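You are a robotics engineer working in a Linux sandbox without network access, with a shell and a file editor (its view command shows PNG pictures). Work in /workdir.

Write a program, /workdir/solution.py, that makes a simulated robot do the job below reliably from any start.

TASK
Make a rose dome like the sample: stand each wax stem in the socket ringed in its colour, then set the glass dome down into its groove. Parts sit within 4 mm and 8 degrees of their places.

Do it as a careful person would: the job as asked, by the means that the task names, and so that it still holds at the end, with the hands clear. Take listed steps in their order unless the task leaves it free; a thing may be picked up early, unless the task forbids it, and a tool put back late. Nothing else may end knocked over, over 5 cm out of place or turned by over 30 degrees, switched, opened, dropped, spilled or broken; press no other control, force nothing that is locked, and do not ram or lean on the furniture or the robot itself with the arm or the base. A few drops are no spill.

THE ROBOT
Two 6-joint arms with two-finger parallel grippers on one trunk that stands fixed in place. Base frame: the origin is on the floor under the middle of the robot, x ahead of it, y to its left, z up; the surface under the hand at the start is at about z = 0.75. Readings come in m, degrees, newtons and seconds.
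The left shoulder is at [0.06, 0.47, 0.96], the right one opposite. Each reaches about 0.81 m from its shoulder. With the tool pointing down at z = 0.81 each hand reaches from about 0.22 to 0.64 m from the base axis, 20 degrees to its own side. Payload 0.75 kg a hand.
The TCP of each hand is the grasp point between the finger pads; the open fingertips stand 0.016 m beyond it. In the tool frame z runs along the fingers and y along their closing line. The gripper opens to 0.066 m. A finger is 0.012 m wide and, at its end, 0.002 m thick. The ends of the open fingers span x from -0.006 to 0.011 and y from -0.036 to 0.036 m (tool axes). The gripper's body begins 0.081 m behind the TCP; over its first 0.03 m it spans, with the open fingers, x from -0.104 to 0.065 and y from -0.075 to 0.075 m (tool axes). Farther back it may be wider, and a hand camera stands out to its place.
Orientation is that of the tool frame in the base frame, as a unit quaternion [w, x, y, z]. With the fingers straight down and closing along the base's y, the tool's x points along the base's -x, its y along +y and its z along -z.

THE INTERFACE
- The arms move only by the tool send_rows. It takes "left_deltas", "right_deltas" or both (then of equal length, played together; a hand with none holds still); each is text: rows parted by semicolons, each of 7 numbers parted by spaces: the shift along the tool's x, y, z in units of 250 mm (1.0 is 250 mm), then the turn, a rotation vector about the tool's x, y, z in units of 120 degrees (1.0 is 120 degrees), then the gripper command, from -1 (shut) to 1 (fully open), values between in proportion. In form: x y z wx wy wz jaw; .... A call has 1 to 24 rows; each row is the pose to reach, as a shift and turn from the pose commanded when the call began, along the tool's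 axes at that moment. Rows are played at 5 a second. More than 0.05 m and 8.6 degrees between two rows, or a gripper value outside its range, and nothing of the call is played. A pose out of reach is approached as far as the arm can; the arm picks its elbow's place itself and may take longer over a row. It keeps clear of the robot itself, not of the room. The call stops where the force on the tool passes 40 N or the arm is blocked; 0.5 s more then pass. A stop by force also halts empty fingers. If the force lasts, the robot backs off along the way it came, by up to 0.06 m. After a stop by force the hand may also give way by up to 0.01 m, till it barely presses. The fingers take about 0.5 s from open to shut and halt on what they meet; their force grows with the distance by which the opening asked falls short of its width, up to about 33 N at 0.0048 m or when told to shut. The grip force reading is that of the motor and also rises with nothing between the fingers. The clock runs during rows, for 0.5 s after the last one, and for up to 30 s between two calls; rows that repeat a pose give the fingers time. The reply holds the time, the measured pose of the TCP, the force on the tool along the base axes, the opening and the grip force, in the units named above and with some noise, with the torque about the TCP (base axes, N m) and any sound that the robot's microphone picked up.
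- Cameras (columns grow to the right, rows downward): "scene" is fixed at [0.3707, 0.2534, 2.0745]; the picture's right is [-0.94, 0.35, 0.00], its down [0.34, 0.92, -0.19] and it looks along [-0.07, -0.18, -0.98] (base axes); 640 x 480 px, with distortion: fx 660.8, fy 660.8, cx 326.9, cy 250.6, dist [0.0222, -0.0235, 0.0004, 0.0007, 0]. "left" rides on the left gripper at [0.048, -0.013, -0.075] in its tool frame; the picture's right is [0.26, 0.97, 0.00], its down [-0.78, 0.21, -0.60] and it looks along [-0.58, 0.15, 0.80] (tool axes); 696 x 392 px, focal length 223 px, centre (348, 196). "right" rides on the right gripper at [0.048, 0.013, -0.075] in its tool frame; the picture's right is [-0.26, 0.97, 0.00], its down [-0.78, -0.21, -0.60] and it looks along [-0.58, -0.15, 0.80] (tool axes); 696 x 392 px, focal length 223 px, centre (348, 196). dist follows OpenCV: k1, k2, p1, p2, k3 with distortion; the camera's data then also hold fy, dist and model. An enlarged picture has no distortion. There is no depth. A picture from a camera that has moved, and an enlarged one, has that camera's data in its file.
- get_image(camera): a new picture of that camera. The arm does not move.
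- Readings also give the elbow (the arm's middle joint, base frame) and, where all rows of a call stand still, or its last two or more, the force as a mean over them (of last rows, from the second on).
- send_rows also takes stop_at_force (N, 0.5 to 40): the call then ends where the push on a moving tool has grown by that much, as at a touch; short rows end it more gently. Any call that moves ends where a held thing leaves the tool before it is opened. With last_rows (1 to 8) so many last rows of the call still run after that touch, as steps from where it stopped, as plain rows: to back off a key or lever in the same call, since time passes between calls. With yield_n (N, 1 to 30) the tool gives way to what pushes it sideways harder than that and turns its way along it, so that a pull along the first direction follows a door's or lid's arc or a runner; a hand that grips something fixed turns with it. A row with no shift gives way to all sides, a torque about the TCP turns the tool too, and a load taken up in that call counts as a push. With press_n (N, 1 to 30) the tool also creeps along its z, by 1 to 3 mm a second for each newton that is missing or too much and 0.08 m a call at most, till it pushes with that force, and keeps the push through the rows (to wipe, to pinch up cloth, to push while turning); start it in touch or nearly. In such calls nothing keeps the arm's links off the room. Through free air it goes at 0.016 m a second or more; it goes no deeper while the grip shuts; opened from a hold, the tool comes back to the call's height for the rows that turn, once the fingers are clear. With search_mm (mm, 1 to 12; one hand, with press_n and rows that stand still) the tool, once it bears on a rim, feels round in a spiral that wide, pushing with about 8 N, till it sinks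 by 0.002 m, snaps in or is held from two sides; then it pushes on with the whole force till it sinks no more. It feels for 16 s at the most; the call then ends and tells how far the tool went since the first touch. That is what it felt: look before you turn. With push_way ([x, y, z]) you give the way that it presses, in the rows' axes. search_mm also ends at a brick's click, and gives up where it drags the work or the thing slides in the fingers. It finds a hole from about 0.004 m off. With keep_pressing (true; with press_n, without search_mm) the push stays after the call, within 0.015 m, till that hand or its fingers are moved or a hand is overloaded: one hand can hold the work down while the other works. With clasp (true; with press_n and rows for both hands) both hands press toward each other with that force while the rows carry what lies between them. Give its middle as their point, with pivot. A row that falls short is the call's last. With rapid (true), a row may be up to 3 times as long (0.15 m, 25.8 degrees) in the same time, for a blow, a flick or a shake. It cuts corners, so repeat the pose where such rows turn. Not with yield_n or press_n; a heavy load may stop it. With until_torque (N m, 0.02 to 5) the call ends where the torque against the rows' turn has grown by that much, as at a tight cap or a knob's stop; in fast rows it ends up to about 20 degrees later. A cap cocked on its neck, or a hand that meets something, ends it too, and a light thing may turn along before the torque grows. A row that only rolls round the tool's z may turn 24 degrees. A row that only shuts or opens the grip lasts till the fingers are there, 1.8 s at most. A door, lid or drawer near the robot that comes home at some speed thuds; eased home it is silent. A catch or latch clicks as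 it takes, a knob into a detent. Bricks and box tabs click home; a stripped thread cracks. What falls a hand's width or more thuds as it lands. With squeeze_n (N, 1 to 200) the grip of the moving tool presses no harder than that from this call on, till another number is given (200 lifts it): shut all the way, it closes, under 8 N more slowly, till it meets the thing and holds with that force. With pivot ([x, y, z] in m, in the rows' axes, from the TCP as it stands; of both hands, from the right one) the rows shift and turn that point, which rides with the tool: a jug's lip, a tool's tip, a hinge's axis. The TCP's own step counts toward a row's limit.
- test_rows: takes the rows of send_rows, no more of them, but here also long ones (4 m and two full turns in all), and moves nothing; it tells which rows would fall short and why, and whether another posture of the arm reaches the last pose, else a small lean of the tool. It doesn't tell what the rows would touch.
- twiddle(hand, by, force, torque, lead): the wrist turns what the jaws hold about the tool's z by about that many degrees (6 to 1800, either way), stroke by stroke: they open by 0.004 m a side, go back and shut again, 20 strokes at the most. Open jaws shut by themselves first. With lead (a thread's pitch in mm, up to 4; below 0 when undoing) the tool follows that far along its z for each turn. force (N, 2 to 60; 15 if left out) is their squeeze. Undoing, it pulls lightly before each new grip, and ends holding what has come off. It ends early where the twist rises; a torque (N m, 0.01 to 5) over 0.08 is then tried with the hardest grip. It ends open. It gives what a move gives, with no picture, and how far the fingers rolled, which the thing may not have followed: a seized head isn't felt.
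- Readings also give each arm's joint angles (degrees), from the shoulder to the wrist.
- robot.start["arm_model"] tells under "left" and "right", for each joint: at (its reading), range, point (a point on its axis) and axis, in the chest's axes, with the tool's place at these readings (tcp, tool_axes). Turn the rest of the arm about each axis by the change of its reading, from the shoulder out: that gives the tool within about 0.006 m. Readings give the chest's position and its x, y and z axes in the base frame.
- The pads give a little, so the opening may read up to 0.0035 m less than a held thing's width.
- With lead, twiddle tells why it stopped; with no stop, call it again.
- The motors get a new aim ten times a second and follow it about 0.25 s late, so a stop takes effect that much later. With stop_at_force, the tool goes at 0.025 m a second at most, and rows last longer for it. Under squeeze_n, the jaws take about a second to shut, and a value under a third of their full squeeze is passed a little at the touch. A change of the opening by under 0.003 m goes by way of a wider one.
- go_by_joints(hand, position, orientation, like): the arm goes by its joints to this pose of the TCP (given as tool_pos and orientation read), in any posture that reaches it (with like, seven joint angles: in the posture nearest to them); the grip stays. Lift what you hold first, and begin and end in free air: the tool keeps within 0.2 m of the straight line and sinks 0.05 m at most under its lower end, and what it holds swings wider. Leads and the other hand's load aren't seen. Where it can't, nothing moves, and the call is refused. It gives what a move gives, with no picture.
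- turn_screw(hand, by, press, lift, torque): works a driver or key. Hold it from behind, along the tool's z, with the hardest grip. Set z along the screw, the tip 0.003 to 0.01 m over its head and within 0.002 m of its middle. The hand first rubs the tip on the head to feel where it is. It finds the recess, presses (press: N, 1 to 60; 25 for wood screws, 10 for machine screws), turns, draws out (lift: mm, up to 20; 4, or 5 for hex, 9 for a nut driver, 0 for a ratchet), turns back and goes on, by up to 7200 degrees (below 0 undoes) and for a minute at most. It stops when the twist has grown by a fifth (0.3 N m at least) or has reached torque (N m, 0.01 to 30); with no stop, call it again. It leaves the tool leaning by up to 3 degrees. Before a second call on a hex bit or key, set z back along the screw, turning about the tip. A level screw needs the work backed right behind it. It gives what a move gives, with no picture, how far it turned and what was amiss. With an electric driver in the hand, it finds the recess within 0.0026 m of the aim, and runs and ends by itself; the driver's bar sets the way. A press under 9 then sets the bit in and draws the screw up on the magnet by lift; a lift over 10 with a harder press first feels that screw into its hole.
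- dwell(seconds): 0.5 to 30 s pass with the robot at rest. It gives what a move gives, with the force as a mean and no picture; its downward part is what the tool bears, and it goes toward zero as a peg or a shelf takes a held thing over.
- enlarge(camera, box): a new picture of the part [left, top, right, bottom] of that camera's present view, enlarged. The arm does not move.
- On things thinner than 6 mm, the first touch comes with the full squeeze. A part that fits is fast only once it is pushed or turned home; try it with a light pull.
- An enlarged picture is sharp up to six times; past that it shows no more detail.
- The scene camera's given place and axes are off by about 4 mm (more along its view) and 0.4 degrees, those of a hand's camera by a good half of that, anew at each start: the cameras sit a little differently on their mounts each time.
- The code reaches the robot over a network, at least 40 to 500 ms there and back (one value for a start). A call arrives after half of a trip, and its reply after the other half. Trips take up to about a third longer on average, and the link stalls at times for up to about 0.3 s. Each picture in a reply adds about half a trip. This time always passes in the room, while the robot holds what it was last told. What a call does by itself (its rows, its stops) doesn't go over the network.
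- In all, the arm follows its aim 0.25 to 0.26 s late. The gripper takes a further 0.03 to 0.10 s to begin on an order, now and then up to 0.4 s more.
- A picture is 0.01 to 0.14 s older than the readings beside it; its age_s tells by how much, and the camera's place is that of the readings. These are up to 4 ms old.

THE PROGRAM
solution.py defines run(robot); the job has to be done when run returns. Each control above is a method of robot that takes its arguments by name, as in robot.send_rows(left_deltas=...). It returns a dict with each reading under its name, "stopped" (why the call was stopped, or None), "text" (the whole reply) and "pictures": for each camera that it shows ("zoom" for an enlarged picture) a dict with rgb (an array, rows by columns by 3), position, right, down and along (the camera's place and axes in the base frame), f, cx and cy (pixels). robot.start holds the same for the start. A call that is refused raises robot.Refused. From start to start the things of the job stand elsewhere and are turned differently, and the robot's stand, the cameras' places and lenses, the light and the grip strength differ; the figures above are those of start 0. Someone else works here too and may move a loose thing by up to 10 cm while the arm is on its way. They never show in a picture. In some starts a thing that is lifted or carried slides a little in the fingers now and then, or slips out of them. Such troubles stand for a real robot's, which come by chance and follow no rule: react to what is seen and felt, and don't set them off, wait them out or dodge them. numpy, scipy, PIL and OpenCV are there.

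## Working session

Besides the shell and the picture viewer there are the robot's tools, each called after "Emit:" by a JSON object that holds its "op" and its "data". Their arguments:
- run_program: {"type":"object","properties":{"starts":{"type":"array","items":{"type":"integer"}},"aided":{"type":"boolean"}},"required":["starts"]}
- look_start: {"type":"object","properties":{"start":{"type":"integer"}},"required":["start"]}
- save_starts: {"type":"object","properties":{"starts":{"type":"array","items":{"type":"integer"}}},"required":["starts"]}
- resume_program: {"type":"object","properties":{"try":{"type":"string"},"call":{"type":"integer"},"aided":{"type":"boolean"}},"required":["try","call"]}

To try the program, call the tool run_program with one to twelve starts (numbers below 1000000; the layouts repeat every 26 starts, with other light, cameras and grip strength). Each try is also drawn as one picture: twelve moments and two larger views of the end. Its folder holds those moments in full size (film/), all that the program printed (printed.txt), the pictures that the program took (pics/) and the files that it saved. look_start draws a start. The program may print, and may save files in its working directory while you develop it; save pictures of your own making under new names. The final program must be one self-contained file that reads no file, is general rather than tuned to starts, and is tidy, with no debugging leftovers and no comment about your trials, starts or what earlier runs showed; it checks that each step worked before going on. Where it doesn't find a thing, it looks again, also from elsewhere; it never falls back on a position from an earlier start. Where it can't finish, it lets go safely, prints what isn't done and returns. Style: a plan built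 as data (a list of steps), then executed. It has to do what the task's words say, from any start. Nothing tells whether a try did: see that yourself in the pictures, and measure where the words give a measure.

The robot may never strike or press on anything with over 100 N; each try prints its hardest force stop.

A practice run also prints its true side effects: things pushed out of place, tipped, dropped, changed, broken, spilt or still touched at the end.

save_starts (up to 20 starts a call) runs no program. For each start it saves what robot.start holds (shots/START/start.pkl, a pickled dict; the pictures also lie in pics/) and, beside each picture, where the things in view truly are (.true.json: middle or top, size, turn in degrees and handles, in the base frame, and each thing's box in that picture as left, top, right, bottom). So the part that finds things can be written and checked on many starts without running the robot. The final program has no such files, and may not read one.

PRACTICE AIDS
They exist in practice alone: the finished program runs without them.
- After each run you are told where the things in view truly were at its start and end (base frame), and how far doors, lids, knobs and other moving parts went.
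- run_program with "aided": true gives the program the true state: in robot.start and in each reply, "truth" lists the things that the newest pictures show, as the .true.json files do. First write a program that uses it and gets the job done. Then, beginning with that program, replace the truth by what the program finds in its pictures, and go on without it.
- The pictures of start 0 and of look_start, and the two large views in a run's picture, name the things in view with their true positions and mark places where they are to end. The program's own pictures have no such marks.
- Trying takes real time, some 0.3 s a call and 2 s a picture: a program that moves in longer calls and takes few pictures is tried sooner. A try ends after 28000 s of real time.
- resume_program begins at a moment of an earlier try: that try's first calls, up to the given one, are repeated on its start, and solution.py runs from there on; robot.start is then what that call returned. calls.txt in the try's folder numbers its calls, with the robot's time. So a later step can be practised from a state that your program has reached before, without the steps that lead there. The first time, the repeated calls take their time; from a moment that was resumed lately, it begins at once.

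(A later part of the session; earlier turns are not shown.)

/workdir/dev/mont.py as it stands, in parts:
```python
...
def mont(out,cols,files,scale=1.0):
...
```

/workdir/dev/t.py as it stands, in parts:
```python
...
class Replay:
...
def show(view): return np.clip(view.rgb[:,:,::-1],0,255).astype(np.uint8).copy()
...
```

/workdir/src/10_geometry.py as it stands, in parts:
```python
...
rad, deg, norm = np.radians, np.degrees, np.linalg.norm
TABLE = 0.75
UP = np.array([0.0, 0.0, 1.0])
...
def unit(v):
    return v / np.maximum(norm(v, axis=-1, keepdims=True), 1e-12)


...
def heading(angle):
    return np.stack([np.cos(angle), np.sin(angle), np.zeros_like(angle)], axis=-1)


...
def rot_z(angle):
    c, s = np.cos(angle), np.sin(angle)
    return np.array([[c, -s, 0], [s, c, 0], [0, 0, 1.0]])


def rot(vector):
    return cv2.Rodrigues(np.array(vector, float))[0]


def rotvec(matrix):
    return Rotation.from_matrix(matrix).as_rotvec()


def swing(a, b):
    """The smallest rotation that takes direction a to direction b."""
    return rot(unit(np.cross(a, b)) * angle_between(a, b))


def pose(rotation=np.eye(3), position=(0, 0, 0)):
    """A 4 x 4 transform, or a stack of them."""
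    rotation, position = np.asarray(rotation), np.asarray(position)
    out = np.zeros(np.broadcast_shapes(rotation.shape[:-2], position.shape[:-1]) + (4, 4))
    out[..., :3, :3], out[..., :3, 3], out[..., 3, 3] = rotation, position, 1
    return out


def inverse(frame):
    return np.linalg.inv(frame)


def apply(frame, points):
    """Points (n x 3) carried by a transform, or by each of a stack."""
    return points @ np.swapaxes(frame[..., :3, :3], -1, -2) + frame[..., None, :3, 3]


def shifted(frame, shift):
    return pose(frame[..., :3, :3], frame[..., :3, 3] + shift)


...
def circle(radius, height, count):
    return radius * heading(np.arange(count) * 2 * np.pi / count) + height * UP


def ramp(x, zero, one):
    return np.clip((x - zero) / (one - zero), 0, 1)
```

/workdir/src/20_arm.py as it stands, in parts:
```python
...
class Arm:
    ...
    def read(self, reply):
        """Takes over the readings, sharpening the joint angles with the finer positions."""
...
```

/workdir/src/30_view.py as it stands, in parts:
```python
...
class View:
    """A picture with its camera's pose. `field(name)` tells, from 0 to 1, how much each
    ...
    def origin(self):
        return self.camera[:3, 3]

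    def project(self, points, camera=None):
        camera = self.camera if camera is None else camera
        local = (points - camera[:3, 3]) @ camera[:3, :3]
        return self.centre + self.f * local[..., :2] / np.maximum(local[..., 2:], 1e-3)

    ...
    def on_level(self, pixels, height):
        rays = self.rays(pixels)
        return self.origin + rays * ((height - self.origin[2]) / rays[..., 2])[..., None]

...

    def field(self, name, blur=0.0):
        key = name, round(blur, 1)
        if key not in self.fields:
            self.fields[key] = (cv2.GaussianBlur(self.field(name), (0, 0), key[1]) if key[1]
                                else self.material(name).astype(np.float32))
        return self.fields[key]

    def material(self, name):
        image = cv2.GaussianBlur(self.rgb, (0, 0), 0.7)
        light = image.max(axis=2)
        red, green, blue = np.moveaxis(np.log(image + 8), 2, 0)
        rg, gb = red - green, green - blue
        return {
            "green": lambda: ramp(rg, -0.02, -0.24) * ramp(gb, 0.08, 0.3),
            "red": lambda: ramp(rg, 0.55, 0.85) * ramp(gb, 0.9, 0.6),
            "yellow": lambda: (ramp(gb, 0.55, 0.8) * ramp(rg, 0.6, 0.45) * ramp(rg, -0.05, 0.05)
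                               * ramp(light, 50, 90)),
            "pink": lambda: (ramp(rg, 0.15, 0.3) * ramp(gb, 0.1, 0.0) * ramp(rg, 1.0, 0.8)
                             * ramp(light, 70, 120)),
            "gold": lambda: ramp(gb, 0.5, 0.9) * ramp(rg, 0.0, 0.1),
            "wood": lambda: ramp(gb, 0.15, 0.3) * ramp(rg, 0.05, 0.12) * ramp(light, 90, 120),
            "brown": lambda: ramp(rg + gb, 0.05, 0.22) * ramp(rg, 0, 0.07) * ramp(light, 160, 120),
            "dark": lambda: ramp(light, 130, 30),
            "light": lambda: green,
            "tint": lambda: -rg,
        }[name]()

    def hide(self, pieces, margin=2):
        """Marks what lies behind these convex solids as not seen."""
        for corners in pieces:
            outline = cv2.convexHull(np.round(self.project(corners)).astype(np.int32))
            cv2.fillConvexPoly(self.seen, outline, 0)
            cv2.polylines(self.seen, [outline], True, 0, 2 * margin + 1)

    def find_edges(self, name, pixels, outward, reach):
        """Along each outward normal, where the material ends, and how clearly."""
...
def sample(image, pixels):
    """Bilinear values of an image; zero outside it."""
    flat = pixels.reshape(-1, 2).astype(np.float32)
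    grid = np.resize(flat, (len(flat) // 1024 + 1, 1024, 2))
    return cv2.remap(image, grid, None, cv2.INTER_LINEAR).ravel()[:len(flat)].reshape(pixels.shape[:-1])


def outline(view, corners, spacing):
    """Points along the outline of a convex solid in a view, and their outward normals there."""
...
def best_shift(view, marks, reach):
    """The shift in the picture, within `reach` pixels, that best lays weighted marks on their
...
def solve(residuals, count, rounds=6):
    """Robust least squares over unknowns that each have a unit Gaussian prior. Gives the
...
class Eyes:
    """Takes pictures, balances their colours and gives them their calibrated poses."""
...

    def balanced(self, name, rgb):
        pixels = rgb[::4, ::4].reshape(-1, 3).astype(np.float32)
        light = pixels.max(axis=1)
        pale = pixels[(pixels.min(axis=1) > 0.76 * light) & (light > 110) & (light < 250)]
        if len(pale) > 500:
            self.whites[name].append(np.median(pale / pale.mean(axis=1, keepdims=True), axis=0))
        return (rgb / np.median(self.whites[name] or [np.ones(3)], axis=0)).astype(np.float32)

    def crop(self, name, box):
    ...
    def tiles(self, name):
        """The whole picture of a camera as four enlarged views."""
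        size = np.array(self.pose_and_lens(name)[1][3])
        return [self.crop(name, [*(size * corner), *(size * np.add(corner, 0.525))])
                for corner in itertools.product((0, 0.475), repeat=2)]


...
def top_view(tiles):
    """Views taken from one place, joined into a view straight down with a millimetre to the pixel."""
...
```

```bash
cd /workdir && for f in dev/build.py dev/hook.py dev/x_survey.py dev/t.py dev/mont.py dev/b1.py dev/a3.py dev/a8.py; do echo "=== $f"; cat $f; done
```

```text
=== dev/build.py
import sys,glob
parts=sorted(glob.glob('/workdir/src/*.py'))
src=''.join(open(p).read() for p in parts)
open('/workdir/dev/sol.py','w').write(src)
src+=''.join('\n'+open(p).read() for p in sys.argv[1:])
compile(src,'solution.py','exec')
open('/workdir/solution.py','w').write(src.rstrip()+'\n'); print(len(src.splitlines()),'lines')
=== dev/hook.py


# ---- dev hook
import pickle as _pk, time as _tm, traceback as _tb
np.set_printoptions(precision=4, suppress=True, linewidth=200)
LOG=[]; NOTES=[]
class _Spy:
    def __init__(s,robot):
        s._r=robot; s.Refused=robot.Refused; s.start=robot.start; s.n=0; s.truth=robot.start.get('truth'); s.t=0; s.last=None
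        LOG.append(('start',{},s._strip(robot.start)))
    def _strip(s,r):
        r=dict(r); r['pictures']={c:{k:v for k,v in p.items() if k!='rgb'} for c,p in r.get('pictures',{}).items()}; return r
    def __getattr__(s,name):
        def call(**kw):
            try: r=getattr(s._r,name)(**kw)
            except s.Refused as e:
                LOG.append((name,kw,'refused: '+str(e))); print('   REFUSED',name,e); raise
            s.n+=1; s.t=r.get('t',s.t); s.last=r
            if r.get('truth'): s.truth=r['truth']
            for k in r:
                if 'sound' in k or 'hear' in k or 'short' in k: print('   [%d] %s: %s'%(s.n,k,r[k]))
            if r.get('stopped'): print('   [%d] STOPPED %s'%(s.n,r['stopped']))
            LOG.append((name,kw,s._strip(r))); return r
        return call
_run=run
def run(robot):
    global SPY
    SPY=_Spy(robot); t=_tm.time(); c=_tm.process_time()
    try: _run(SPY)
    except Exception: print(_tb.format_exc())
    finally:
        _pk.dump((LOG,NOTES),open('log.pkl','wb')); print('real %.0f s, cpu %.0f s'%(_tm.time()-t,_tm.process_time()-c))
=== dev/x_survey.py
def run(robot):
    for n in ('left','right'):
        a=Arm(robot,n)
        a.glide(shifted(a.tip,UP*max(0,1.02-a.tip[2,3])),.15)
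        a.swing_to(rad([-35,-25,100,0,105,0]))
        print(a.tip[:3,3])
    robot.get_image(camera='scene')
    for x in (0,304):
        for y in (0,228):
            robot.enlarge(camera='scene',box=[x,y,x+336,y+252])
=== dev/t.py
import sys,glob,json,pickle,os
sys.path.insert(0,'/workdir/dev')
exec(''.join(open(p).read() for p in sorted(glob.glob('/workdir/src/*.py'))))
from mont import mont
np.set_printoptions(precision=4,suppress=True,linewidth=200)
def loadlog(run):
    LOG,NOTES=pickle.load(open(f'{run}/log.pkl','rb')); return LOG,NOTES
def rgbof(f): return cv2.imread(f)[:,:,::-1].copy()
class Replay:
    class Refused(Exception): pass
    def __init__(s,run):
        s.run=run; s.log,s.notes=loadlog(run); s.log=[e for e in s.log if not isinstance(e[2],str)]; s.n=0
        nums=sorted({int(os.path.basename(f).split('_')[0]) for f in glob.glob(f'{run}/pics/*.png')})
        s.num=dict(zip([i for i,e in enumerate(s.log) if e[2]['pictures']],nums)); s.start=s.get(0)
    def get(s,n):
        r=s.log[n][2]
        for c,p in r['pictures'].items(): p['rgb']=rgbof(f'{s.run}/pics/{s.num[n]:03d}_{c}.png')
        return r
    def __getattr__(s,name):
        def call(**kw):
            s.n+=1; assert s.log[s.n][0]==name,(s.n,name,s.log[s.n][0]); return s.get(s.n)
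        return call
def show(view): return np.clip(view.rgb[:,:,::-1],0,255).astype(np.uint8).copy()
def dots(im,px,c=(255,0,0),r=1):
    for u in np.atleast_2d(px): 
        if np.all(abs(u)<5000): cv2.circle(im,tuple(np.round(u).astype(int)),r,c,-1)
=== dev/mont.py
import sys,cv2,numpy as np,os
def mont(out,cols,files,scale=1.0):
    ims=[cv2.imread(f) if isinstance(f,str) else f for f in files]
    H=max(i.shape[0] for i in ims);W=max(i.shape[1] for i in ims)
    rows=(len(ims)+cols-1)//cols
    M=np.zeros((rows*H,cols*W,3),np.uint8)
    for k,i in enumerate(ims):
        i=i.copy()
        if isinstance(files[k],str): cv2.putText(i,os.path.basename(files[k])[:-4],(5,20),0,0.6,(255,0,255),2)
        M[k//cols*H:k//cols*H+i.shape[0],k%cols*W:k%cols*W+i.shape[1]]=i
    if scale!=1: M=cv2.resize(M,None,fx=scale,fy=scale,interpolation=cv2.INTER_AREA)
    cv2.imwrite(out,M)
if __name__=='__main__':
    mont('/workdir/dev/m.png',int(sys.argv[1]),sys.argv[3:],float(sys.argv[2]))
=== dev/b1.py
exec(open('/workdir/dev/t.py').read())
ims=[]
for n in (3,7,11,4):
    r=Replay(f'runs/006_start{n}'); r.n=5
    e=Eyes(r,{}); v=top_view(e.tiles('scene'))
    F=v.field
    c=F('green')[...,None]*[0,255,0]+F('red')[...,None]*[0,0,255]+F('yellow')[...,None]*[0,255,255]+F('pink')[...,None]*[255,100,255]+F('brown')[...,None]*[120,0,0]+F('wood')[...,None]*[50,50,50]
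    ims+=[show(v)[60:,100:1150],np.clip(c,0,255).astype(np.uint8)[60:,100:1150]]
mont('dev/m.png',2,ims,.75)
=== dev/a3.py
import sys; sys.path.insert(0,'dev')
from base0 import *
from mont import mont
from scipy.optimize import least_squares
np.set_printoptions(precision=2,suppress=True,linewidth=200)
def ramp(x,a,b): return np.clip((x-a)/(b-a),0,1)
def maps(rgb):
    im=cv2.GaussianBlur(rgb.astype(np.float32),(0,0),.8)
    v=im.max(2); sat=(v-im.min(2))/(v+1)
    m=(sat<.25)&(v>110)&(v<250)
    w=np.median(im[m],0) if m.sum()>500 else np.ones(3)
    im=im/(w/w.mean()).astype(np.float32)
    L=np.log(im+8); rg=L[...,0]-L[...,1]; gb=L[...,1]-L[...,2]; v=im.max(2)
    return dict(green=ramp(-rg,.03,.25)*ramp(gb,.15,.35),red=ramp(rg,.55,.85),
      yellow=ramp(gb,.4,.7)*ramp(rg,.45,.3)*ramp(rg,-.1,0)*ramp(v,80,130),
      pink=ramp(rg,.15,.28)*ramp(gb,.1,.0)*ramp(rg,.95,.75)*ramp(v,90,140),
      brown=ramp(rg+gb,.05,.22)*ramp(v,160,120)*ramp(rg,0,.07))
RINGS=[(c,r*np.array([np.cos(rad(a)),np.sin(rad(a)),0])) for c,r,a in [('red',.02,0),('green',.027,60),('yellow',.02,120),('green',.027,180),('pink',.02,240),('green',.027,300)]]
def pj(pic,R,p,P):
    d=(P-p)@R; return np.stack([pic['cx']+pic['f']*d[...,0]/d[...,2],pic['cy']+pic['f']*d[...,1]/d[...,2]],-1)-.5
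def samp(F,uv): return cv2.remap(F,uv[...,0].astype(np.float32),uv[...,1].astype(np.float32),cv2.INTER_LINEAR,borderMode=cv2.BORDER_REPLICATE)
def edges(F,uv,n,reach):
    t=np.arange(-reach-3,reach+3.01,.5); pr=samp(F,uv[:,None]+n[:,None]*t[None,:,None])
    k=np.arange(-6,7); k=-k*np.exp(-k*k/18.); k/=k[k>0].sum()
    s=cv2.filter2D(pr,-1,k[None].astype(np.float32))[:,5:-5]; t=t[5:-5]
    i=np.argmax((s*(1-.3*(t/reach)**2))[:,1:-1],1)+1; a=np.arange(len(i))
    l,c,r=s[a,i-1],s[a,i],s[a,i+1]
    return t[i]+.5*np.clip(.5*(l-r)/np.minimum(l-2*c+r,-1e-6),-1,1),c
def circ(c,r,n):
    a=np.arange(n)*2*np.pi/n; return c+r*np.stack([np.cos(a),np.sin(a),0*a],1)
G0=np.array([20,27,7.1,58,-22,58,-9,55.5,-7,0])
def model(G):
    G=G/1000
    return [(c,circ(P/np.linalg.norm(P)*(G[1] if c=='green' else G[0]),G[2],24)) for c,P in RINGS]+[('brown',circ(np.array([0,0,G[k+1]]),G[k],72)) for k in (3,5,7)]
def move(R,p,x):
    D=Rot.from_rotvec(x[3:]).as_matrix(); return D@R,D@p+x[:3]
def fit(pic,R,p):
    M=maps(pic['rgb']); H,W=M['red'].shape; S=0
    for c,P in RINGS:
        F=np.pad(cv2.GaussianBlur(M[c],(0,0),2.5),500)
        for u,v in pj(pic,R,p,circ(P,.0055,10)).round().astype(int): S=S+F[v+380:v+621,u+380:u+621]
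    j,i=np.unravel_index(S.argmax(),S.shape)
    p=p-R@np.array([i-120,j-120,0])*(-p@R[:,2])/pic['f']
    for reach in (10,9,6,4,3):
        md=model(G0); P=[];U=[];N=[];I=[];o=0
        hull=cv2.convexHull(np.vstack([pj(pic,R,p,X) for c,X in md[6:]]+[pj(pic,R,p,circ(0,.039,72))]).astype(np.float32),returnPoints=False).ravel()
        for k,(c,X) in enumerate(md):
            uv=pj(pic,R,p,X); t=np.roll(uv,-1,0)-np.roll(uv,1,0); n=t[:,::-1]*[1,-1]/np.linalg.norm(t,axis=1)[:,None]
            n*=np.sign(((uv-uv.mean(0))*n).sum())
            d,s=edges(M[c],uv,n,reach); ok=s>.45
            if k>=6: ok&=np.isin(np.arange(72)+72*(k-6),hull)&(reach<10)
            P.append(X[ok]);U.append((uv+n*d[:,None])[ok]);N.append(n[ok]);I.append(o+np.nonzero(ok)[0]);o+=len(X)
        P,U,N,I=map(np.concatenate,(P,U,N,I))
        sol=least_squares(lambda x:((pj(pic,*move(R,p,x),P)-U)*N).sum(1),np.zeros(6),loss='soft_l1',f_scale=.7,x_scale=[.001]*3+[.01]*3)
        R,p=move(R,p,sol.x)
    return R,p,U,N,I,sol.fun
if __name__=='__main__':
  for it in range(3):
    out=[]
    for n in (0,9,22):
        s,log=pickle.load(open(f'runs/005_start{n}/log.pkl','rb'))
        pl=np.array(thing(s,'plinth')[0]['centre']);pl[2]=.772
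        for e in log:
            if e[0] in('cal','plinth'):
                pic=e[3] if e[0]=='cal' else e[2]; R0=np.stack([pic['right'],pic['down'],pic['along']],1)
                R,p,U,N,I,res=fit(pic,Rot.from_matrix(R0).as_matrix(),pic['position']-pl)
                pic={k:v for k,v in pic.items() if k!='rgb'}
                out.append(dict(n=n,h=e[1] if e[0]=='cal' else 'scene',r=e[2] if e[0]=='cal' else None,pic=pic,R=R,p=p,pl=pl,U=U,N=N,I=I,R0=R0,res=res,cmd=e[4:]))
    print('rms',np.percentile([o['res'].std() for o in out],[10,50,90,100]),np.percentile([len(o['res']) for o in out],[0,10,50,90]))
    # geometry by Schur complement
    Hh=np.eye(10)*1e-3;g=np.zeros(10);Hh[5,5]=1e9
    for o in out:
        if o['res'].std()>1.2: continue
        f=lambda x:((pj(o['pic'],*move(o['R'],o['p'],x[:6]),np.vstack([X for c,X in model(G0+x[6:])])[o['I']])-o['U'])*o['N']).sum(1)
        r0=f(np.zeros(16));J=np.stack([(f(d*1e-6)-r0)/1e-6 for d in np.eye(16)],1); w=1/np.sqrt(1+r0**2);J*=w[:,None];r0=r0*w
        Q=np.linalg.qr(J[:,:6])[0];B=J[:,6:]-Q@(Q.T@J[:,6:]);Hh+=B.T@B;g+=B.T@r0
    G0=G0-np.linalg.solve(Hh,g);print(G0)
  pickle.dump(out,open('dev/cal.pkl','wb'))
  for o in out:
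    if o['h']=='scene': print(o['n'],o['p']+o['pl']-o['pic']['position'],deg(Rot.from_matrix(o['R']@o['R0'].T).as_rotvec()))
=== dev/a8.py
import sys; sys.path.insert(0,'dev')
from a6 import *
D=pickle.load(open('dev/cal2.pkl','rb'))
def tool(h,q,x):
    q=q+x[:6]+x[18:24]*torque(h,q)
    p,R,_,_=chain(h,q); B=Rot.from_rotvec(x[15:18]).as_matrix(); return shoulder(h)+x[12:15]+B@(p-shoulder(h)),B@R
def resid(o,x):
    h=o['h'];p,R=tool(h,o['q'],x)
    c=p+R@(CP[h]+x[6:9]);C=R@Rot.from_rotvec(x[9:12]).as_matrix()@CR[h]
    return np.r_[(C.T@(o['pl']-c)+o['R'].T@o['p'])*1000,deg(Rot.from_matrix(C@o['R'].T).as_rotvec())]
sg=np.r_[[rad(3)]*6,[.003]*3,[rad(.3)]*3,[.004]*3,[.006]*3,[.003]*6]
E=[o for o in D if o['n']==0 and o['h']=='left']
x=least_squares(lambda y:np.r_[np.concatenate([resid(o,y*sg)*[4,4,3,10,10,20] for o in E]),y],np.zeros(24),max_nfev=5).x*sg
print(x[6:9]*1000,deg(x[9:12]),deg(x[18:]))
s,log=pickle.load(open('runs/005_start0/log.pkl','rb'))
F=[e for e in log if e[0]=='finger'];pic=F[0][3];print([e[2]['left_opening'] for e in F[:4]])
c=CP['left']+x[6:9];C=Rot.from_rotvec(x[9:12]).as_matrix()@CR['left']
obs={'A':[(-1,66,138,67),(1,66,573,176),(-1,33,255,96),(1,33,473,151),(-1,6.6,347,118),(1,6.6,387,129)],'B':[(-1,66,134,130),(1,66,546,227),(-1,33,245,157),(1,33,450,205),(1,6.6,368,186)],'C':[(-1,66,84,163),(1,66,599,278),(-1,33,217,193),(1,33,488,255),(1,6.6,394,235)]}
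for k,o in obs.items():
    r=least_squares(lambda y:np.concatenate([pj(pic,C,c,np.array([y[0],y[3]+sg_*(w/2+y[1]),y[2]])/1000)-[u,v] for sg_,w,u,v in o]),np.zeros(4));print(k,r.x,r.fun.std())
sc=[o for o in out if o['n']==0 and o['h']=='scene'][0]
S=[e for e in log if e[0]=='shape'];ims=[]
for i,ax,scale,z0,half,off in ((7,0,7,25,50,0),(3,1,7,25,50,0),(6,0,3,25,116,0),(8,1,3,25,116,0)):
    r,pic=S[i][1],S[i][2];p,R=tool('left',rad(np.delete(r['left_joint angles'],2)),x)
    Z,X=np.meshgrid(z0-np.arange(900)/scale,np.arange(700)/scale-half)
    P=p+R[:,2]*Z[...,None]/1000+R[:,ax]*X[...,None]/1000
    im=samp(pic['rgb'][:,:,::-1].copy(),pj(pic,sc['R'],sc['p']+[.445,-.02,.778],P));im=(255*(im/255.)**.6).astype(np.uint8)
    st=10 if scale>5 else 20
    for z in range(20,-300,-st): u=int((z0-z)*scale);cv2.line(im,(u,0),(u,700),(255,120,0),1);cv2.putText(im,str(z),(u+2,12),0,.4,(0,0,200))
    for y in range(-120,121,st): v=int((y+half)*scale);cv2.line(im,(0,v),(900,v),(255,120,0),1);cv2.putText(im,str(y),(2,v-2),0,.4,(0,0,200))
    ims.append(im)
mont('dev/m.png',2,ims)
```

```bash
cd /workdir && python3 dev/b1.py && ls runs runs/006_start3 runs/006_start3/pics && python3 -c "
import pickle,json
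print(json.dumps(json.load(open('shots/3/pics/000_scene.true.json')),indent=0)[:3500].replace('\n',' '))"
```

```text
runs:
002_start1
004_start0
005_start0
005_start22
005_start9
006_start0
006_start1
006_start10
006_start11
006_start2
006_start3
006_start4
006_start5
006_start6
006_start7
006_start8
006_start9

runs/006_start3:
calls.txt
film
film.png
log.pkl
pics
printed.txt
solution.py

runs/006_start3/pics:
000_left.json
000_left.png
000_right.json
000_right.png
000_scene.json
000_scene.png
006_scene.json
006_scene.png
007_zoom.json
007_zoom.png
008_zoom.json
008_zoom.png
009_zoom.json
009_zoom.png
010_zoom.json
010_zoom.png
{ "time_s": 0.0, "things": [ { "name": "yellow wax rose stem", "centre": [ 0.292, 0.279, 0.773 ], "size": [ 0.03, 0.03, 0.07 ], "yaw": -89.0, "tilt": 51, "foot_top_z": [ 0.737, 0.81 ], "box": [ 158, 276, 188, 293 ] }, { "name": "pink wax rose stem", "centre": [ 0.256, -0.1, 0.759 ], "size": [ 0.03, 0.03, 0.092 ], "yaw": -168.0, "tilt": 81, "foot_top_z": [ 0.737, 0.781 ], "box": [ 369, 277, 419, 300 ] }, { "name": "red wax rose stem", "centre": [ 0.532, 0.109, 0.759 ], "size": [ 0.03, 0.03, 0.114 ], "yaw": -12.0, "tilt": 83, "foot_top_z": [ 0.737, 0.781 ], "box": [ 233, 141, 294, 158 ] }, { "name": "green leaf sprig", "centre": [ 0.269, 0.032, 0.756 ], "size": [ 0.021, 0.022, 0.062 ], "yaw": 77.0, "tilt": 80, "foot_top_z": [ 0.736, 0.775 ], "box": [ 309, 269, 324, 301 ] }, { "name": "green leaf sprig", "centre": [ 0.469, 0.094, 0.756 ], "size": [ 0.021, 0.022, 0.062 ], "yaw": 145.0, "tilt": 80, "foot_top_z": [ 0.736, 0.775 ], "box": [ 259, 171, 289, 187 ] }, { "name": "green leaf sprig", "centre": [ 0.284, -0.019, 0.756 ], "size": [ 0.021, 0.022, 0.062 ], "yaw": -82.0, "tilt": 80, "foot_top_z": [ 0.735, 0.776 ], "box": [ 337, 259, 354, 289 ] },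 { "name": "glass dome", "centre": [ 0.343, -0.219, 0.833 ], "size": [ 0.094, 0.092, 0.167 ], "yaw": -85.0, "tilt": 0, "foot_top_z": [ 0.75, 0.917 ], "box": [ 428, 189, 497, 257 ] }, { "name": "drying block", "centre": [ 0.328, 0.193, 0.762 ], "size": [ 0.17, 0.11, 0.025 ], "yaw": -81.0, "tilt": 0, "foot_top_z": [ 0.75, 0.775 ], "box": [ 166, 216, 277, 302 ] }, { "name": "walnut plinth", "centre": [ 0.395, -0.02, 0.764 ], "size": [ 0.116, 0.116, 0.028 ], "yaw": -90.0, "tilt": 0, "foot_top_z": [ 0.75, 0.778 ], "box": [ 308, 181, 373, 245 ] }, { "name": "finished sample", "centre": [ 0.389, -0.365, 0.838 ], "size": [ 0.116, 0.118, 0.177 ], "yaw": -90.0, "tilt": 0, "foot_top_z": [ 0.75, 0.927 ], "box": [ 500, 150, 578, 233 ] }, { "name": "warming plate", "centre": [ 0.688, 0.263, 0.804 ], "size": [ 0.291, 0.164, 0.109 ], "yaw": -88.0, "tilt": 0, "foot_top_z": [ 0.75, 0.859 ], "box": [ 88, 15, 257, 123 ] }, { "name": "warming plate cord", "centre": [ 0.599, -0.24, 0.757 ], "corners": [ [ 0.663, -0.558, 0.761 ], [ 0.634, 0.115, 0.78 ], [ 0.634, 0.115, 0.78 ], [ 0.624, -0.541, 0.763 ] ], "top_z": 0.782, "box": [ 254, 49, 611, 122 ] }, { "name": "fan button", "centre": [ 0.704, 0.041, 0.779 ], "handles": [ [ 0.704, 0.041, 0.78 ] ], "moves": "slides", "axis": [ 0.0, 0.0, -1.0 ], "now": -0.0, "shut_open": [ 0.0, 0.002 ], "box": [ 289, 53, 295, 59 ] } ] }
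```

View /workdir/dev/m.png

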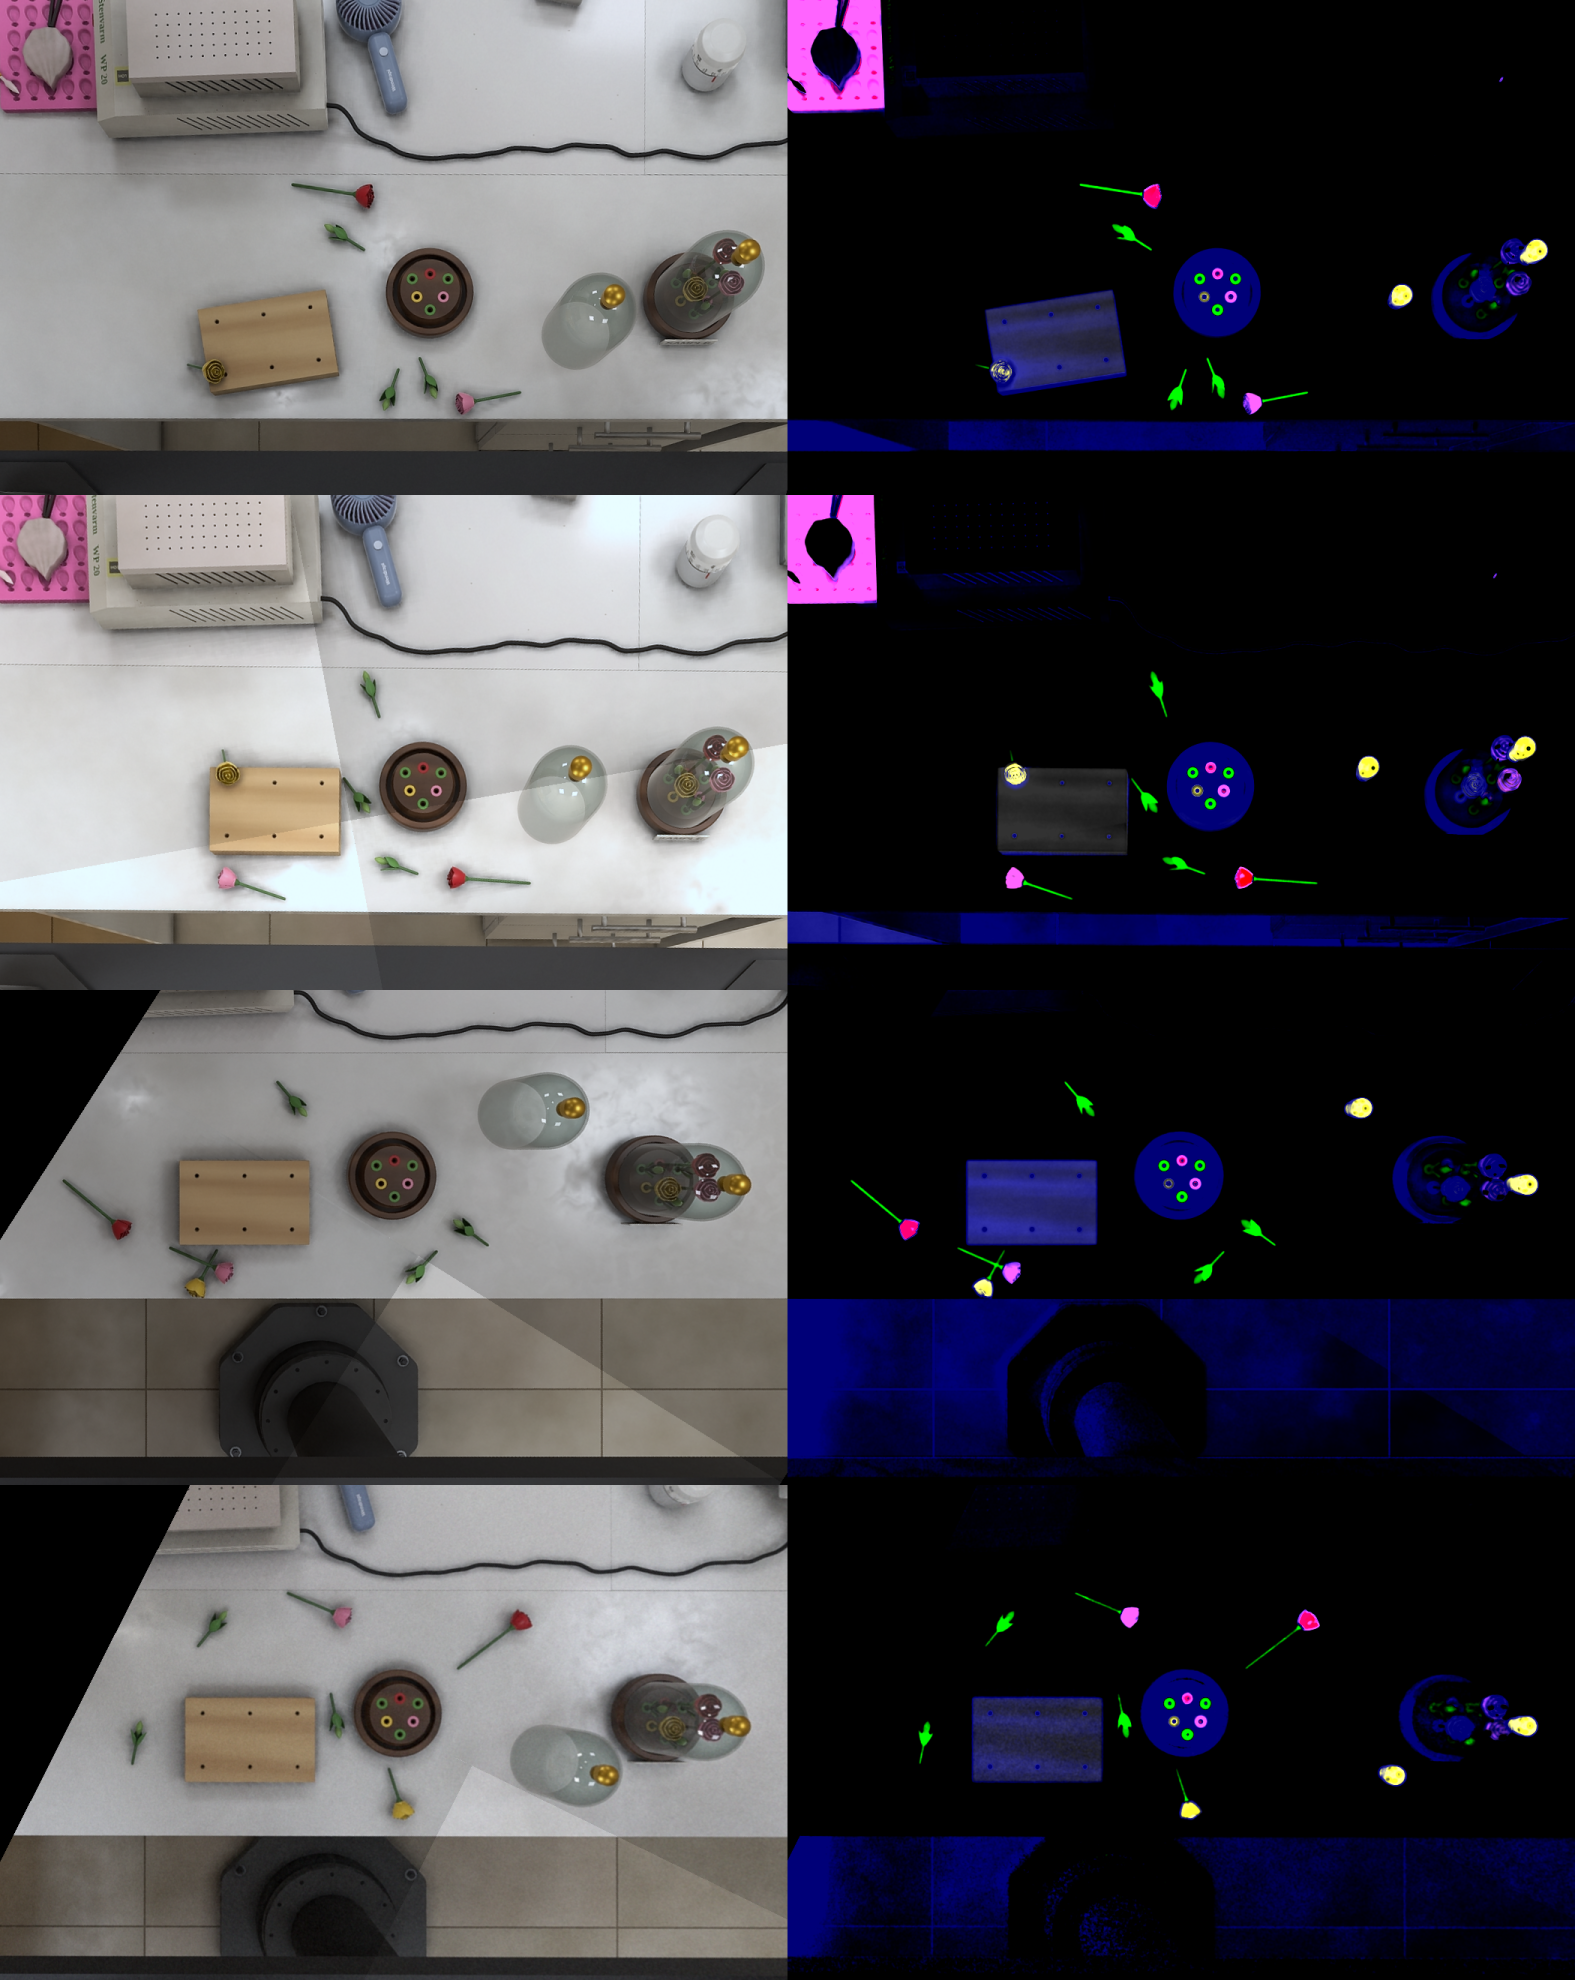

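View /workdir/start0/pics/000_scene.png

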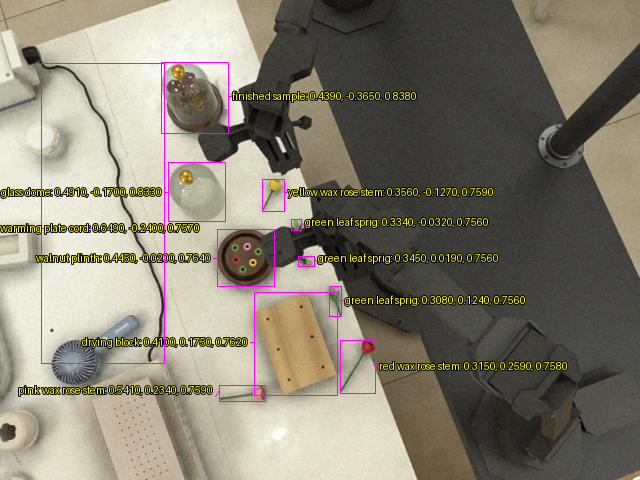

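```bash
cd /workdir && cat > src/40_parts.py <<'EOF'


# ---------------------------------------------------------------- parts

def lathe(profile, count=32):
    """The corners of a solid of revolution, from (radius, height) pairs in millimetres."""
    return np.vstack([circle(radius / 1000, height / 1000, count) for radius, height in profile])


@dataclass
class Piece:
    """A convex solid of one material. Between the heights in `span` its outline is true to
    `rough`, and shows as a step of at least `clarity` in the material's field."""
    material: str
    corners: np.ndarray
    rough: float = 0.0002
    span: tuple = (-1.0, 1.0)
    clarity: float = 0.35


@dataclass(eq=False)
class Stem:
    """A wax stem. Its frame lies at the foot, with z toward the head."""
    colour: str
    frame: np.ndarray

    @property
    def foot(self):
        return self.frame[:3, 3]

    @property
    def axis(self):
        return self.frame[:3, 2]

    @property
    def ends(self):
        return self.foot + np.outer([0, STEM_LENGTH[self.colour]], self.axis)

    @property
    def middle(self):
        return self.ends.mean(axis=0)


def axis_frame(origin, axis):
    return pose(swing(UP, axis), origin)


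# The plinth's frame lies in the middle of its top face, with x toward the red socket.
PLINTH_HEIGHT, PLINTH_RADIUS, GROOVE_DEPTH, SOCKET_DEPTH = 0.028, 0.058, 0.018, 0.020
SOCKETS = {name: (colour, radius * heading(rad(angle))) for name, colour, radius, angle in [
    ("red rose", "red", 0.020, 0), ("yellow rose", "yellow", 0.020, 120),
    ("pink rose", "pink", 0.020, 240), ("left sprig", "green", 0.027, 60),
    ("front sprig", "green", 0.027, 180), ("right sprig", "green", 0.027, 300)]}
RINGS = [Piece(colour, place + circle(0.0072, 0, 32)) for colour, place in SOCKETS.values()]
PLINTH_BODY = Piece("brown", lathe([(57.1, -25.65), (58, -10.85), (56.2, -8.95), (39, 0)], 72),
                    0.0003, span=(-1, -0.008))

# The dome's frame lies in the middle of its rim.
DOME_RADIUS, KNOB_HEIGHT, KNOB_RADIUS = 0.047, 0.152, 0.0123
GLASS = Piece("shade", lathe([(47, 0), (47, 95), (45, 107), (39, 118), (29, 127), (14, 133)], 64),
              0.0007, clarity=0.04)
KNOB = Piece("gold", lathe([(9, 140), (12.3, 145), (12.3, 159), (8, 165), (2, 167)]), 0.001)

BLOCK_HEIGHT = 0.025

STALK_RADIUS = 0.002
STEM_LENGTH = {"green": 0.062, "yellow": 0.070, "pink": 0.092, "red": 0.114}
ROSE_HEAD = np.array([(4, -24.5), (7.5, -23), (10.5, -19), (13, -13), (15, -6), (9, 0)])
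SPRIG_LEAVES = np.array([(3, 27), (7, 34), (10, 42), (10, 48), (4.5, 55), (1, 62)])


def head_profile(colour):
    return SPRIG_LEAVES if colour == "green" else ROSE_HEAD + [0, 1000 * STEM_LENGTH[colour]]


def head_middle(colour):
    return STEM_LENGTH[colour] - (0.019 if colour == "green" else 0.011)


def bare_length(colour):
    return 0.026 if colour == "green" else STEM_LENGTH[colour] - 0.031


def stem_pieces(colour):
    stalk = lathe([(1.3, 0), (2, 1), (2, 1000 * head_middle(colour))], 16)
    return [Piece("green", stalk, span=(-1, bare_length(colour) - 0.001)),
            Piece(colour, lathe(head_profile(colour)), 0.003 if colour == "green" else 0.0012,
                  span=(bare_length(colour) + 0.01, 1))]


def stem_marks(colour):
    """Groups of marks that a stem covers (positive weight) or leaves free (negative weight):
    material, places along and beside its axis, weight."""
    def grid(along, beside):
        return np.array(list(itertools.product(along, beside)))

    length, stalk = STEM_LENGTH[colour], np.arange(0.002, bare_length(colour) - 0.002, 0.003)
    head = head_profile(colour)[1:5, ::-1] / 1000
    inner = np.vstack([head * [1, share] for share in (-0.55, 0, 0.55)])
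    outer = np.vstack([(head + [0, 0.005]) * [1, side] for side in (-1, 1)]
                      + [grid([length + 0.005], [-0.005, 0, 0.005])])
    return [("green", grid(stalk, [0]), 0.5), ("green", grid(stalk, [-0.0055, 0.0055]), -0.3),
            ("green", grid([-0.003, -0.006], [0]), -0.1), (colour, inner, 0.5), (colour, outer, -0.3)]


def stem_scores(view, colour, heads, axes, blur):
    """How well a stem, at each of these head places and directions, explains a view (up to 1)."""
    feet = heads - head_middle(colour) * axes
    plane = np.stack([axes, unit(np.cross(axes, heads - view.origin))], axis=1)
    blur = np.round(blur * view.scale(heads.mean(axis=0)))
    total = np.zeros(len(heads))
    for material, marks, weight in stem_marks(colour):
        pixels = view.project(feet[:, None] + marks @ plane)
        seen = sample(view.seen, pixels)
        total += weight * np.mean(sample(view.field(material, blur), pixels) * seen
                                  + 0.25 * (1 - seen), axis=1)
    return total


def search_stem(views, stem, shift, turn):
    """The stem's best place near a guess, by a random search that narrows round by round."""
    random = np.random.default_rng(0)
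    heads, axes = (stem.foot + head_middle(stem.colour) * stem.axis)[None], stem.axis[None]
    for share, blur in (1, 0.003), (0.45, 0.002), (0.2, 0.002), (0.1, 0.001), (0.04, 0.001):
        parents = random.integers(len(heads), size=1500)
        noise = share * random.normal(size=(2, 1500, 3)) * random.random((2, 1500, 1)) * 1.5
        heads = np.vstack([heads, heads[parents] + shift * noise[0]])
        axes = np.vstack([axes, unit(axes[parents] + turn * noise[1])])
        scores = sum(stem_scores(view, stem.colour, heads, axes, blur) for view in views)
        best = np.argsort(-scores)[:25]
        heads, axes = heads[best], axes[best]
    return Stem(stem.colour, axis_frame(heads[0] - head_middle(stem.colour) * axes[0], axes[0]))


@dataclass
class Fit:
    """A fitted frame. `support` is, for each view and piece, the share of the visible outline
    that was found; `doubt` is the uncertainty of the frame's origin."""
    frame: np.ndarray
    support: np.ndarray
    doubt: float


def match_outline(view, piece, frame, reach):
    """Rows of (point of the piece, edge found for it, normal / tolerance), and how many
    points were looked for."""
    scale = view.scale(frame[:3, 3])
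    points, normals = outline(view, apply(frame, piece.corners), max(3.0, 0.0012 * scale))
    pixels, points = view.project(points), apply(inverse(frame), points)
    wanted = ((points[:, 2] > piece.span[0]) & (points[:, 2] < piece.span[1])
              & (sample(view.seen, pixels) > 0.99))
    edges, clarity = view.find_edges(piece.material, pixels, normals, max(2.5, round(reach * scale)))
    rows = np.hstack([points, edges, normals / np.hypot(0.7, piece.rough * scale)])
    return rows[wanted & (clarity > piece.clarity)], wanted.sum()


def fit_outline(views, pieces, guess, shift, turn, reaches=(0.003, 0.002, 0.0012), slack=0.0003):
    """Moves a frame, by about `shift` and `turn` in its own axes, until the pieces' outlines lie
    on the edges in the views. Each view may be off by `slack`."""
    def moved(x):
        return guess @ pose(rot(x[3:6] * turn), x[:3] * shift)

    def misses(x, k, rows):
        offset = x[6 + 2 * k:8 + 2 * k] * slack * views[k].scale(guess[:3, 3])
        pixels = views[k].project(apply(moved(x), rows[:, :3])) + offset
        return np.sum((pixels - rows[:, 3:5]) * rows[:, 5:], axis=1)

    x = np.zeros(6 + 2 * len(views))
    for reach in reaches:
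        matches = [[match_outline(view, piece, moved(x), reach + piece.rough) for piece in pieces]
                   for view in views]
        tables = [np.vstack([rows for rows, _ in match]) for match in matches]
        x, spread, _ = solve(lambda x: np.concatenate(
            [misses(x, k, rows) for k, rows in enumerate(tables)]), len(x))
    support = [[np.sum(abs(misses(x, k, rows)) < 2) / max(count, 8) for rows, count in match]
               for k, match in enumerate(matches)]
    return Fit(moved(x), np.array(support), norm(np.sqrt(np.diag(spread)[:3]) * shift))


def align_plinth(view, guess, reach):
    """The plinth's frame, moved across the view by up to `reach` so that rings and body lie on
    their colours, and a score for that."""
    def marks(material, points, weight):
        return material, view.project(apply(guess, points)), weight

    scale = view.scale(guess[:3, 3])
    shift, score = best_shift(view, [marks(colour, place + circle(0.0055, 0, 10), 1 / 6)
                                     for colour, place in SOCKETS.values()]
                              + [marks("brown", circle(0.053, -0.009, 24), 0.5)], reach * scale)
    return shifted(guess, view.camera[:3, :2] @ shift / scale), score
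EOF
cat > src/50_survey.py <<'EOF'


# ---------------------------------------------------------------- finding things in a top view

LEVEL = np.array([1.0, 1.0, 0.0])


def blobs(view, material, blur, least):
    """The pixels at which a blurred material peaks, strongest first."""
    field = cv2.GaussianBlur(view.field(material) * view.seen, (0, 0), blur)
    peaks = (field >= cv2.dilate(field, np.ones((15, 15), np.uint8))) & (field > least)
    rows, columns = np.nonzero(peaks)
    found = []
    for pixel in np.stack([columns, rows], axis=1)[np.argsort(-field[peaks])][:400]:
        if all(norm(pixel - other) > 2 * blur for other in found):
            found.append(pixel)
    return found


def find_plinth(top):
    """The frame of the plinth whose rings are not under glass, or None."""
    brown = top.field("brown")
    offsets = np.hypot(*np.mgrid[-68:69, -68:69])
    inside, outside = (offsets > 40) & (offsets < 56), (offsets > 61) & (offsets < 68)
    top.fields["disc", 0] = cv2.filter2D(brown, -1, inside / inside.sum() - outside / outside.sum())
    options = [align_plinth(top.around(pixel, 80),
                            pose(rot_z(turn), top.on_level(pixel, TABLE + PLINTH_HEIGHT)), 0.01)
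               for pixel in blobs(top, "disc", 2, 0.35)[:4] for turn in rad(np.arange(0, 360, 6))]
    frame, score = max(options, key=lambda option: option[1], default=(None, 0))
    if score < 0.55:
        return None
    return fit_outline([top], RINGS + [PLINTH_BODY], frame, 0.005 * LEVEL, 0.1 * UP, slack=0).frame


def find_table_edge(top, plinth):
    """The x of the table's near edge."""
    column, row = top.project(plinth[:3, 3]).astype(int)
    strip = np.s_[row:, max(column - 300, 0):column + 300]
    share = top.field("pale")[strip].sum(axis=1) / np.maximum(top.seen[strip].sum(axis=1), 1)
    return top.on_level([column, row + np.argmax(np.append(share, 0) < 0.12)], TABLE)[0]


def find_domes(top):
    """The frames of the domes that stand on the table, and of those that stand on a plinth."""
    loose, mounted = [], []
    for pixel in blobs(top, "gold", 6, 0.4)[:8]:
        floor = TABLE + PLINTH_HEIGHT - GROOVE_DEPTH
        base = top.on_level(pixel, floor + KNOB_HEIGHT) - KNOB_HEIGHT * UP
        body = fit_outline([top], [PLINTH_BODY], pose(position=base + GROOVE_DEPTH * UP),
                           0.004 * LEVEL, 0, (0.007, 0.004, 0.002))
        on_plinth = body.support[0, 0] > 0.4
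        if not on_plinth:
            base = top.on_level(pixel, TABLE + KNOB_HEIGHT) - KNOB_HEIGHT * UP
        fit = fit_outline([top], [KNOB] if on_plinth else [GLASS, KNOB], pose(position=base),
                          0.004 * LEVEL, 0, (0.005, 0.003))
        if fit.support.min() > 0.5:
            (mounted if on_plinth else loose).append(fit)
    return [[fit.frame for fit in sorted(fits, key=lambda fit: -fit.support.min())]
            for fits in (loose, mounted)]


def find_block(top):
    """The drying block's frame and half size, or None."""
    wood = (top.field("wood") * top.seen > 0.4).astype(np.uint8)
    wood = cv2.morphologyEx(wood, cv2.MORPH_CLOSE, np.ones((9, 9), np.uint8))
    wood = cv2.morphologyEx(wood, cv2.MORPH_OPEN, cv2.getStructuringElement(cv2.MORPH_ELLIPSE, (41, 41)))
    shapes = cv2.findContours(wood, cv2.RETR_EXTERNAL, cv2.CHAIN_APPROX_SIMPLE)[0]
    if not shapes:
        return None
    rim = top.on_level(max(shapes, key=cv2.contourArea)[:, 0], TABLE + BLOCK_HEIGHT)
    middle, size, turn = cv2.minAreaRect((1000 * rim[:, :2]).astype(np.float32))
    return (pose(rot_z(rad(turn)), [middle[0] / 1000, middle[1] / 1000, TABLE]),
            np.array([size[0] / 2000, size[1] / 2000, BLOCK_HEIGHT]))


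def find_stems(top, colour, count):
    """Up to `count` lying or leaning stems of a colour, the clearest first."""
    turns, rises = (grid.ravel() for grid in np.meshgrid(rad(np.arange(0, 360, 2.0)),
                                                         rad([10, 25, 40, 52])))
    axes = heading(turns) * np.cos(rises)[:, None] + UP * np.sin(rises)[:, None]
    heights = TABLE + STALK_RADIUS + head_middle(colour) * axes[:, 2]
    options = []
    for pixel in blobs(top, colour, 5, 0.2)[:12]:
        for nudge in itertools.product((-3, 0, 3), repeat=2):
            heads = top.on_level(pixel + nudge, heights)
            scores = stem_scores(top, colour, heads, axes, 0.001) - 0.06 * rises
            best = np.argmax(scores)
            options.append((scores[best], heads[best], axes[best]))
    found = []
    for score, head, axis in sorted(options, key=lambda option: -option[0]):
        stem = Stem(colour, axis_frame(head - head_middle(colour) * axis, axis))
        if score > 0.25 and all(norm(head - other) > 0.018 for other, _ in found):
            stem.score = score
            found.append((head, stem))
    return [stem for _, stem in found[:count]]
EOF
python3 - <<'EOF'
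import re
p='/workdir/src/30_view.py'; s=open(p).read()
s=s.replace('''            "dark": lambda: ramp(light, 130, 30),
            "light": lambda: green,
            "tint": lambda: -rg,
''','''            "pale": lambda: ramp(abs(rg + gb), 0.18, 0.1) * ramp(light, 120, 150),
            "shade": lambda: -red,
''')
s=s.replace('''    def field(self, name, blur=0.0):''','''    def around(self, pixel, half):
        """The square part of this view around a pixel."""
        left, top = np.maximum(np.round(pixel).astype(int) - half, 0)
        return View(self.rgb[top:top + 2 * half, left:left + 2 * half], self.camera, self.f,
                    *(self.centre + 0.5 - [left, top]))

    def field(self, name, blur=0.0):''')
s=s.replace('''        if len(pale) > 500:
            self.whites[name].append(np.median(pale / pale.mean(axis=1, keepdims=True), axis=0))
        return (rgb / np.median(self.whites[name] or [np.ones(3)], axis=0)).astype(np.float32)
''','''        gain = 1.0
        if len(pale) > 0.15 * len(pixels):
            pale = pale[pale[:, 1] >= np.median(pale[:, 1])]
            self.whites[name].append(np.median(pale / pale.mean(axis=1, keepdims=True), axis=0))
            gain = 205 / np.median(pale[:, 1])
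        return (gain * rgb / np.median(self.whites[name] or [np.ones(3)], axis=0)).astype(np.float32)
''')
s=s.replace('''    def balanced(self, name, rgb):
''','''    def balanced(self, name, rgb):
        """The picture with the table's colour made an even light grey."""
''')
open(p,'w').write(s)
EOF
cat >> dev/t.py <<'EOF'
NAMES={'red':'red wax rose stem','pink':'pink wax rose stem','yellow':'yellow wax rose stem','green':'green leaf sprig'}
def true(truth,name): return [t for t in truth if name in t['name']]
def draw(im,view,pieces,frame,c=(255,0,0)):
    for p in pieces:
        cv2.polylines(im,[cv2.convexHull(np.round(16*np.clip(view.project(apply(frame,p.corners if hasattr(p,'corners') else p)),-5000,5000)).astype(np.int32))],True,c,1,cv2.LINE_AA,4)
EOF
cat > dev/b2.py <<'EOF'
exec(open('/workdir/dev/t.py').read())
import time
ims=[]
for n in (0,1,3,4,5,6,7,8,9,10,11):
    r=Replay(f'runs/006_start{n}'); r.n=5; truth=r.log[5][2]['truth']
    e=Eyes(r,{}); t=time.time(); v=top_view(e.tiles('scene')); im=show(v)
    pl=find_plinth(v); off=pl[:3,3]-true(truth,'plinth')[0]['centre']; off[2]=0
    edge=find_table_edge(v,pl); 
    x=v.on_level(np.stack([np.zeros(720),np.arange(720)],1),TABLE)[:,0]
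    v.seen[(x<edge-.04)|(x>edge+.37)]=0
    lo,mo=find_domes(v)
    sv=v.seen.copy(); v.seen[x<edge]=0; bl=find_block(v); v.seen=sv
    print(n,'off',off*1000,'yaw',deg(rotvec(pl[:3,:3])[2]).round(1),'edge',round(edge-pl[0,3],3),'dome',[(f[:2,3]-off[:2]-true(truth,'glass')[0]['centre'][:2])*1000 for f in lo],'sample',[(f[:2,3]-off[:2]-true(truth,'sample')[0]['centre'][:2])*1000 for f in mo],'block',(bl[0][:2,3]-off[:2]-true(truth,'block')[0]['centre'][:2])*1000,bl[1]*2000)
    draw(im,v,RINGS+[PLINTH_BODY],pl)
    for f in lo+mo: draw(im,v,[GLASS,KNOB],f)
    v.hide([apply(f,KNOB.corners) for f in lo+mo]+[apply(f,GLASS.corners) for f in mo]+[apply(pl,p.corners) for p in RINGS])
    for c in ('red','yellow','pink','green'):
        k=3 if c=='green' else 1
        S=find_stems(v,c,k+1)
        print('   ',c,[(round(s.score,2),round(1000*min(norm(s.middle-off-t['centre']) for t in true(truth,NAMES[c])))) for s in S],end='')
        for s in S[:k]: draw(im,v,stem_pieces(c),s.frame); v.hide([apply(s.frame,stem_pieces(c)[1].corners)])
    print(' %.1fs'%(time.time()-t))
    ims.append(im[150:,100:1100])
mont('dev/m.png',2,ims[2:8],.9)
EOF
python3 dev/b2.py | sed 's/np.float64//g'
```

```text
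Traceback (most recent call last):
  File "/workdir/dev/b2.py", line 7, in <module>
    pl=find_plinth(v); off=pl[:3,3]-true(truth,'plinth')[0]['centre']; off[2]=0
                                    ~~~~~~~~~~~~~~~~~~~~^^^
IndexError: list index out of range
```

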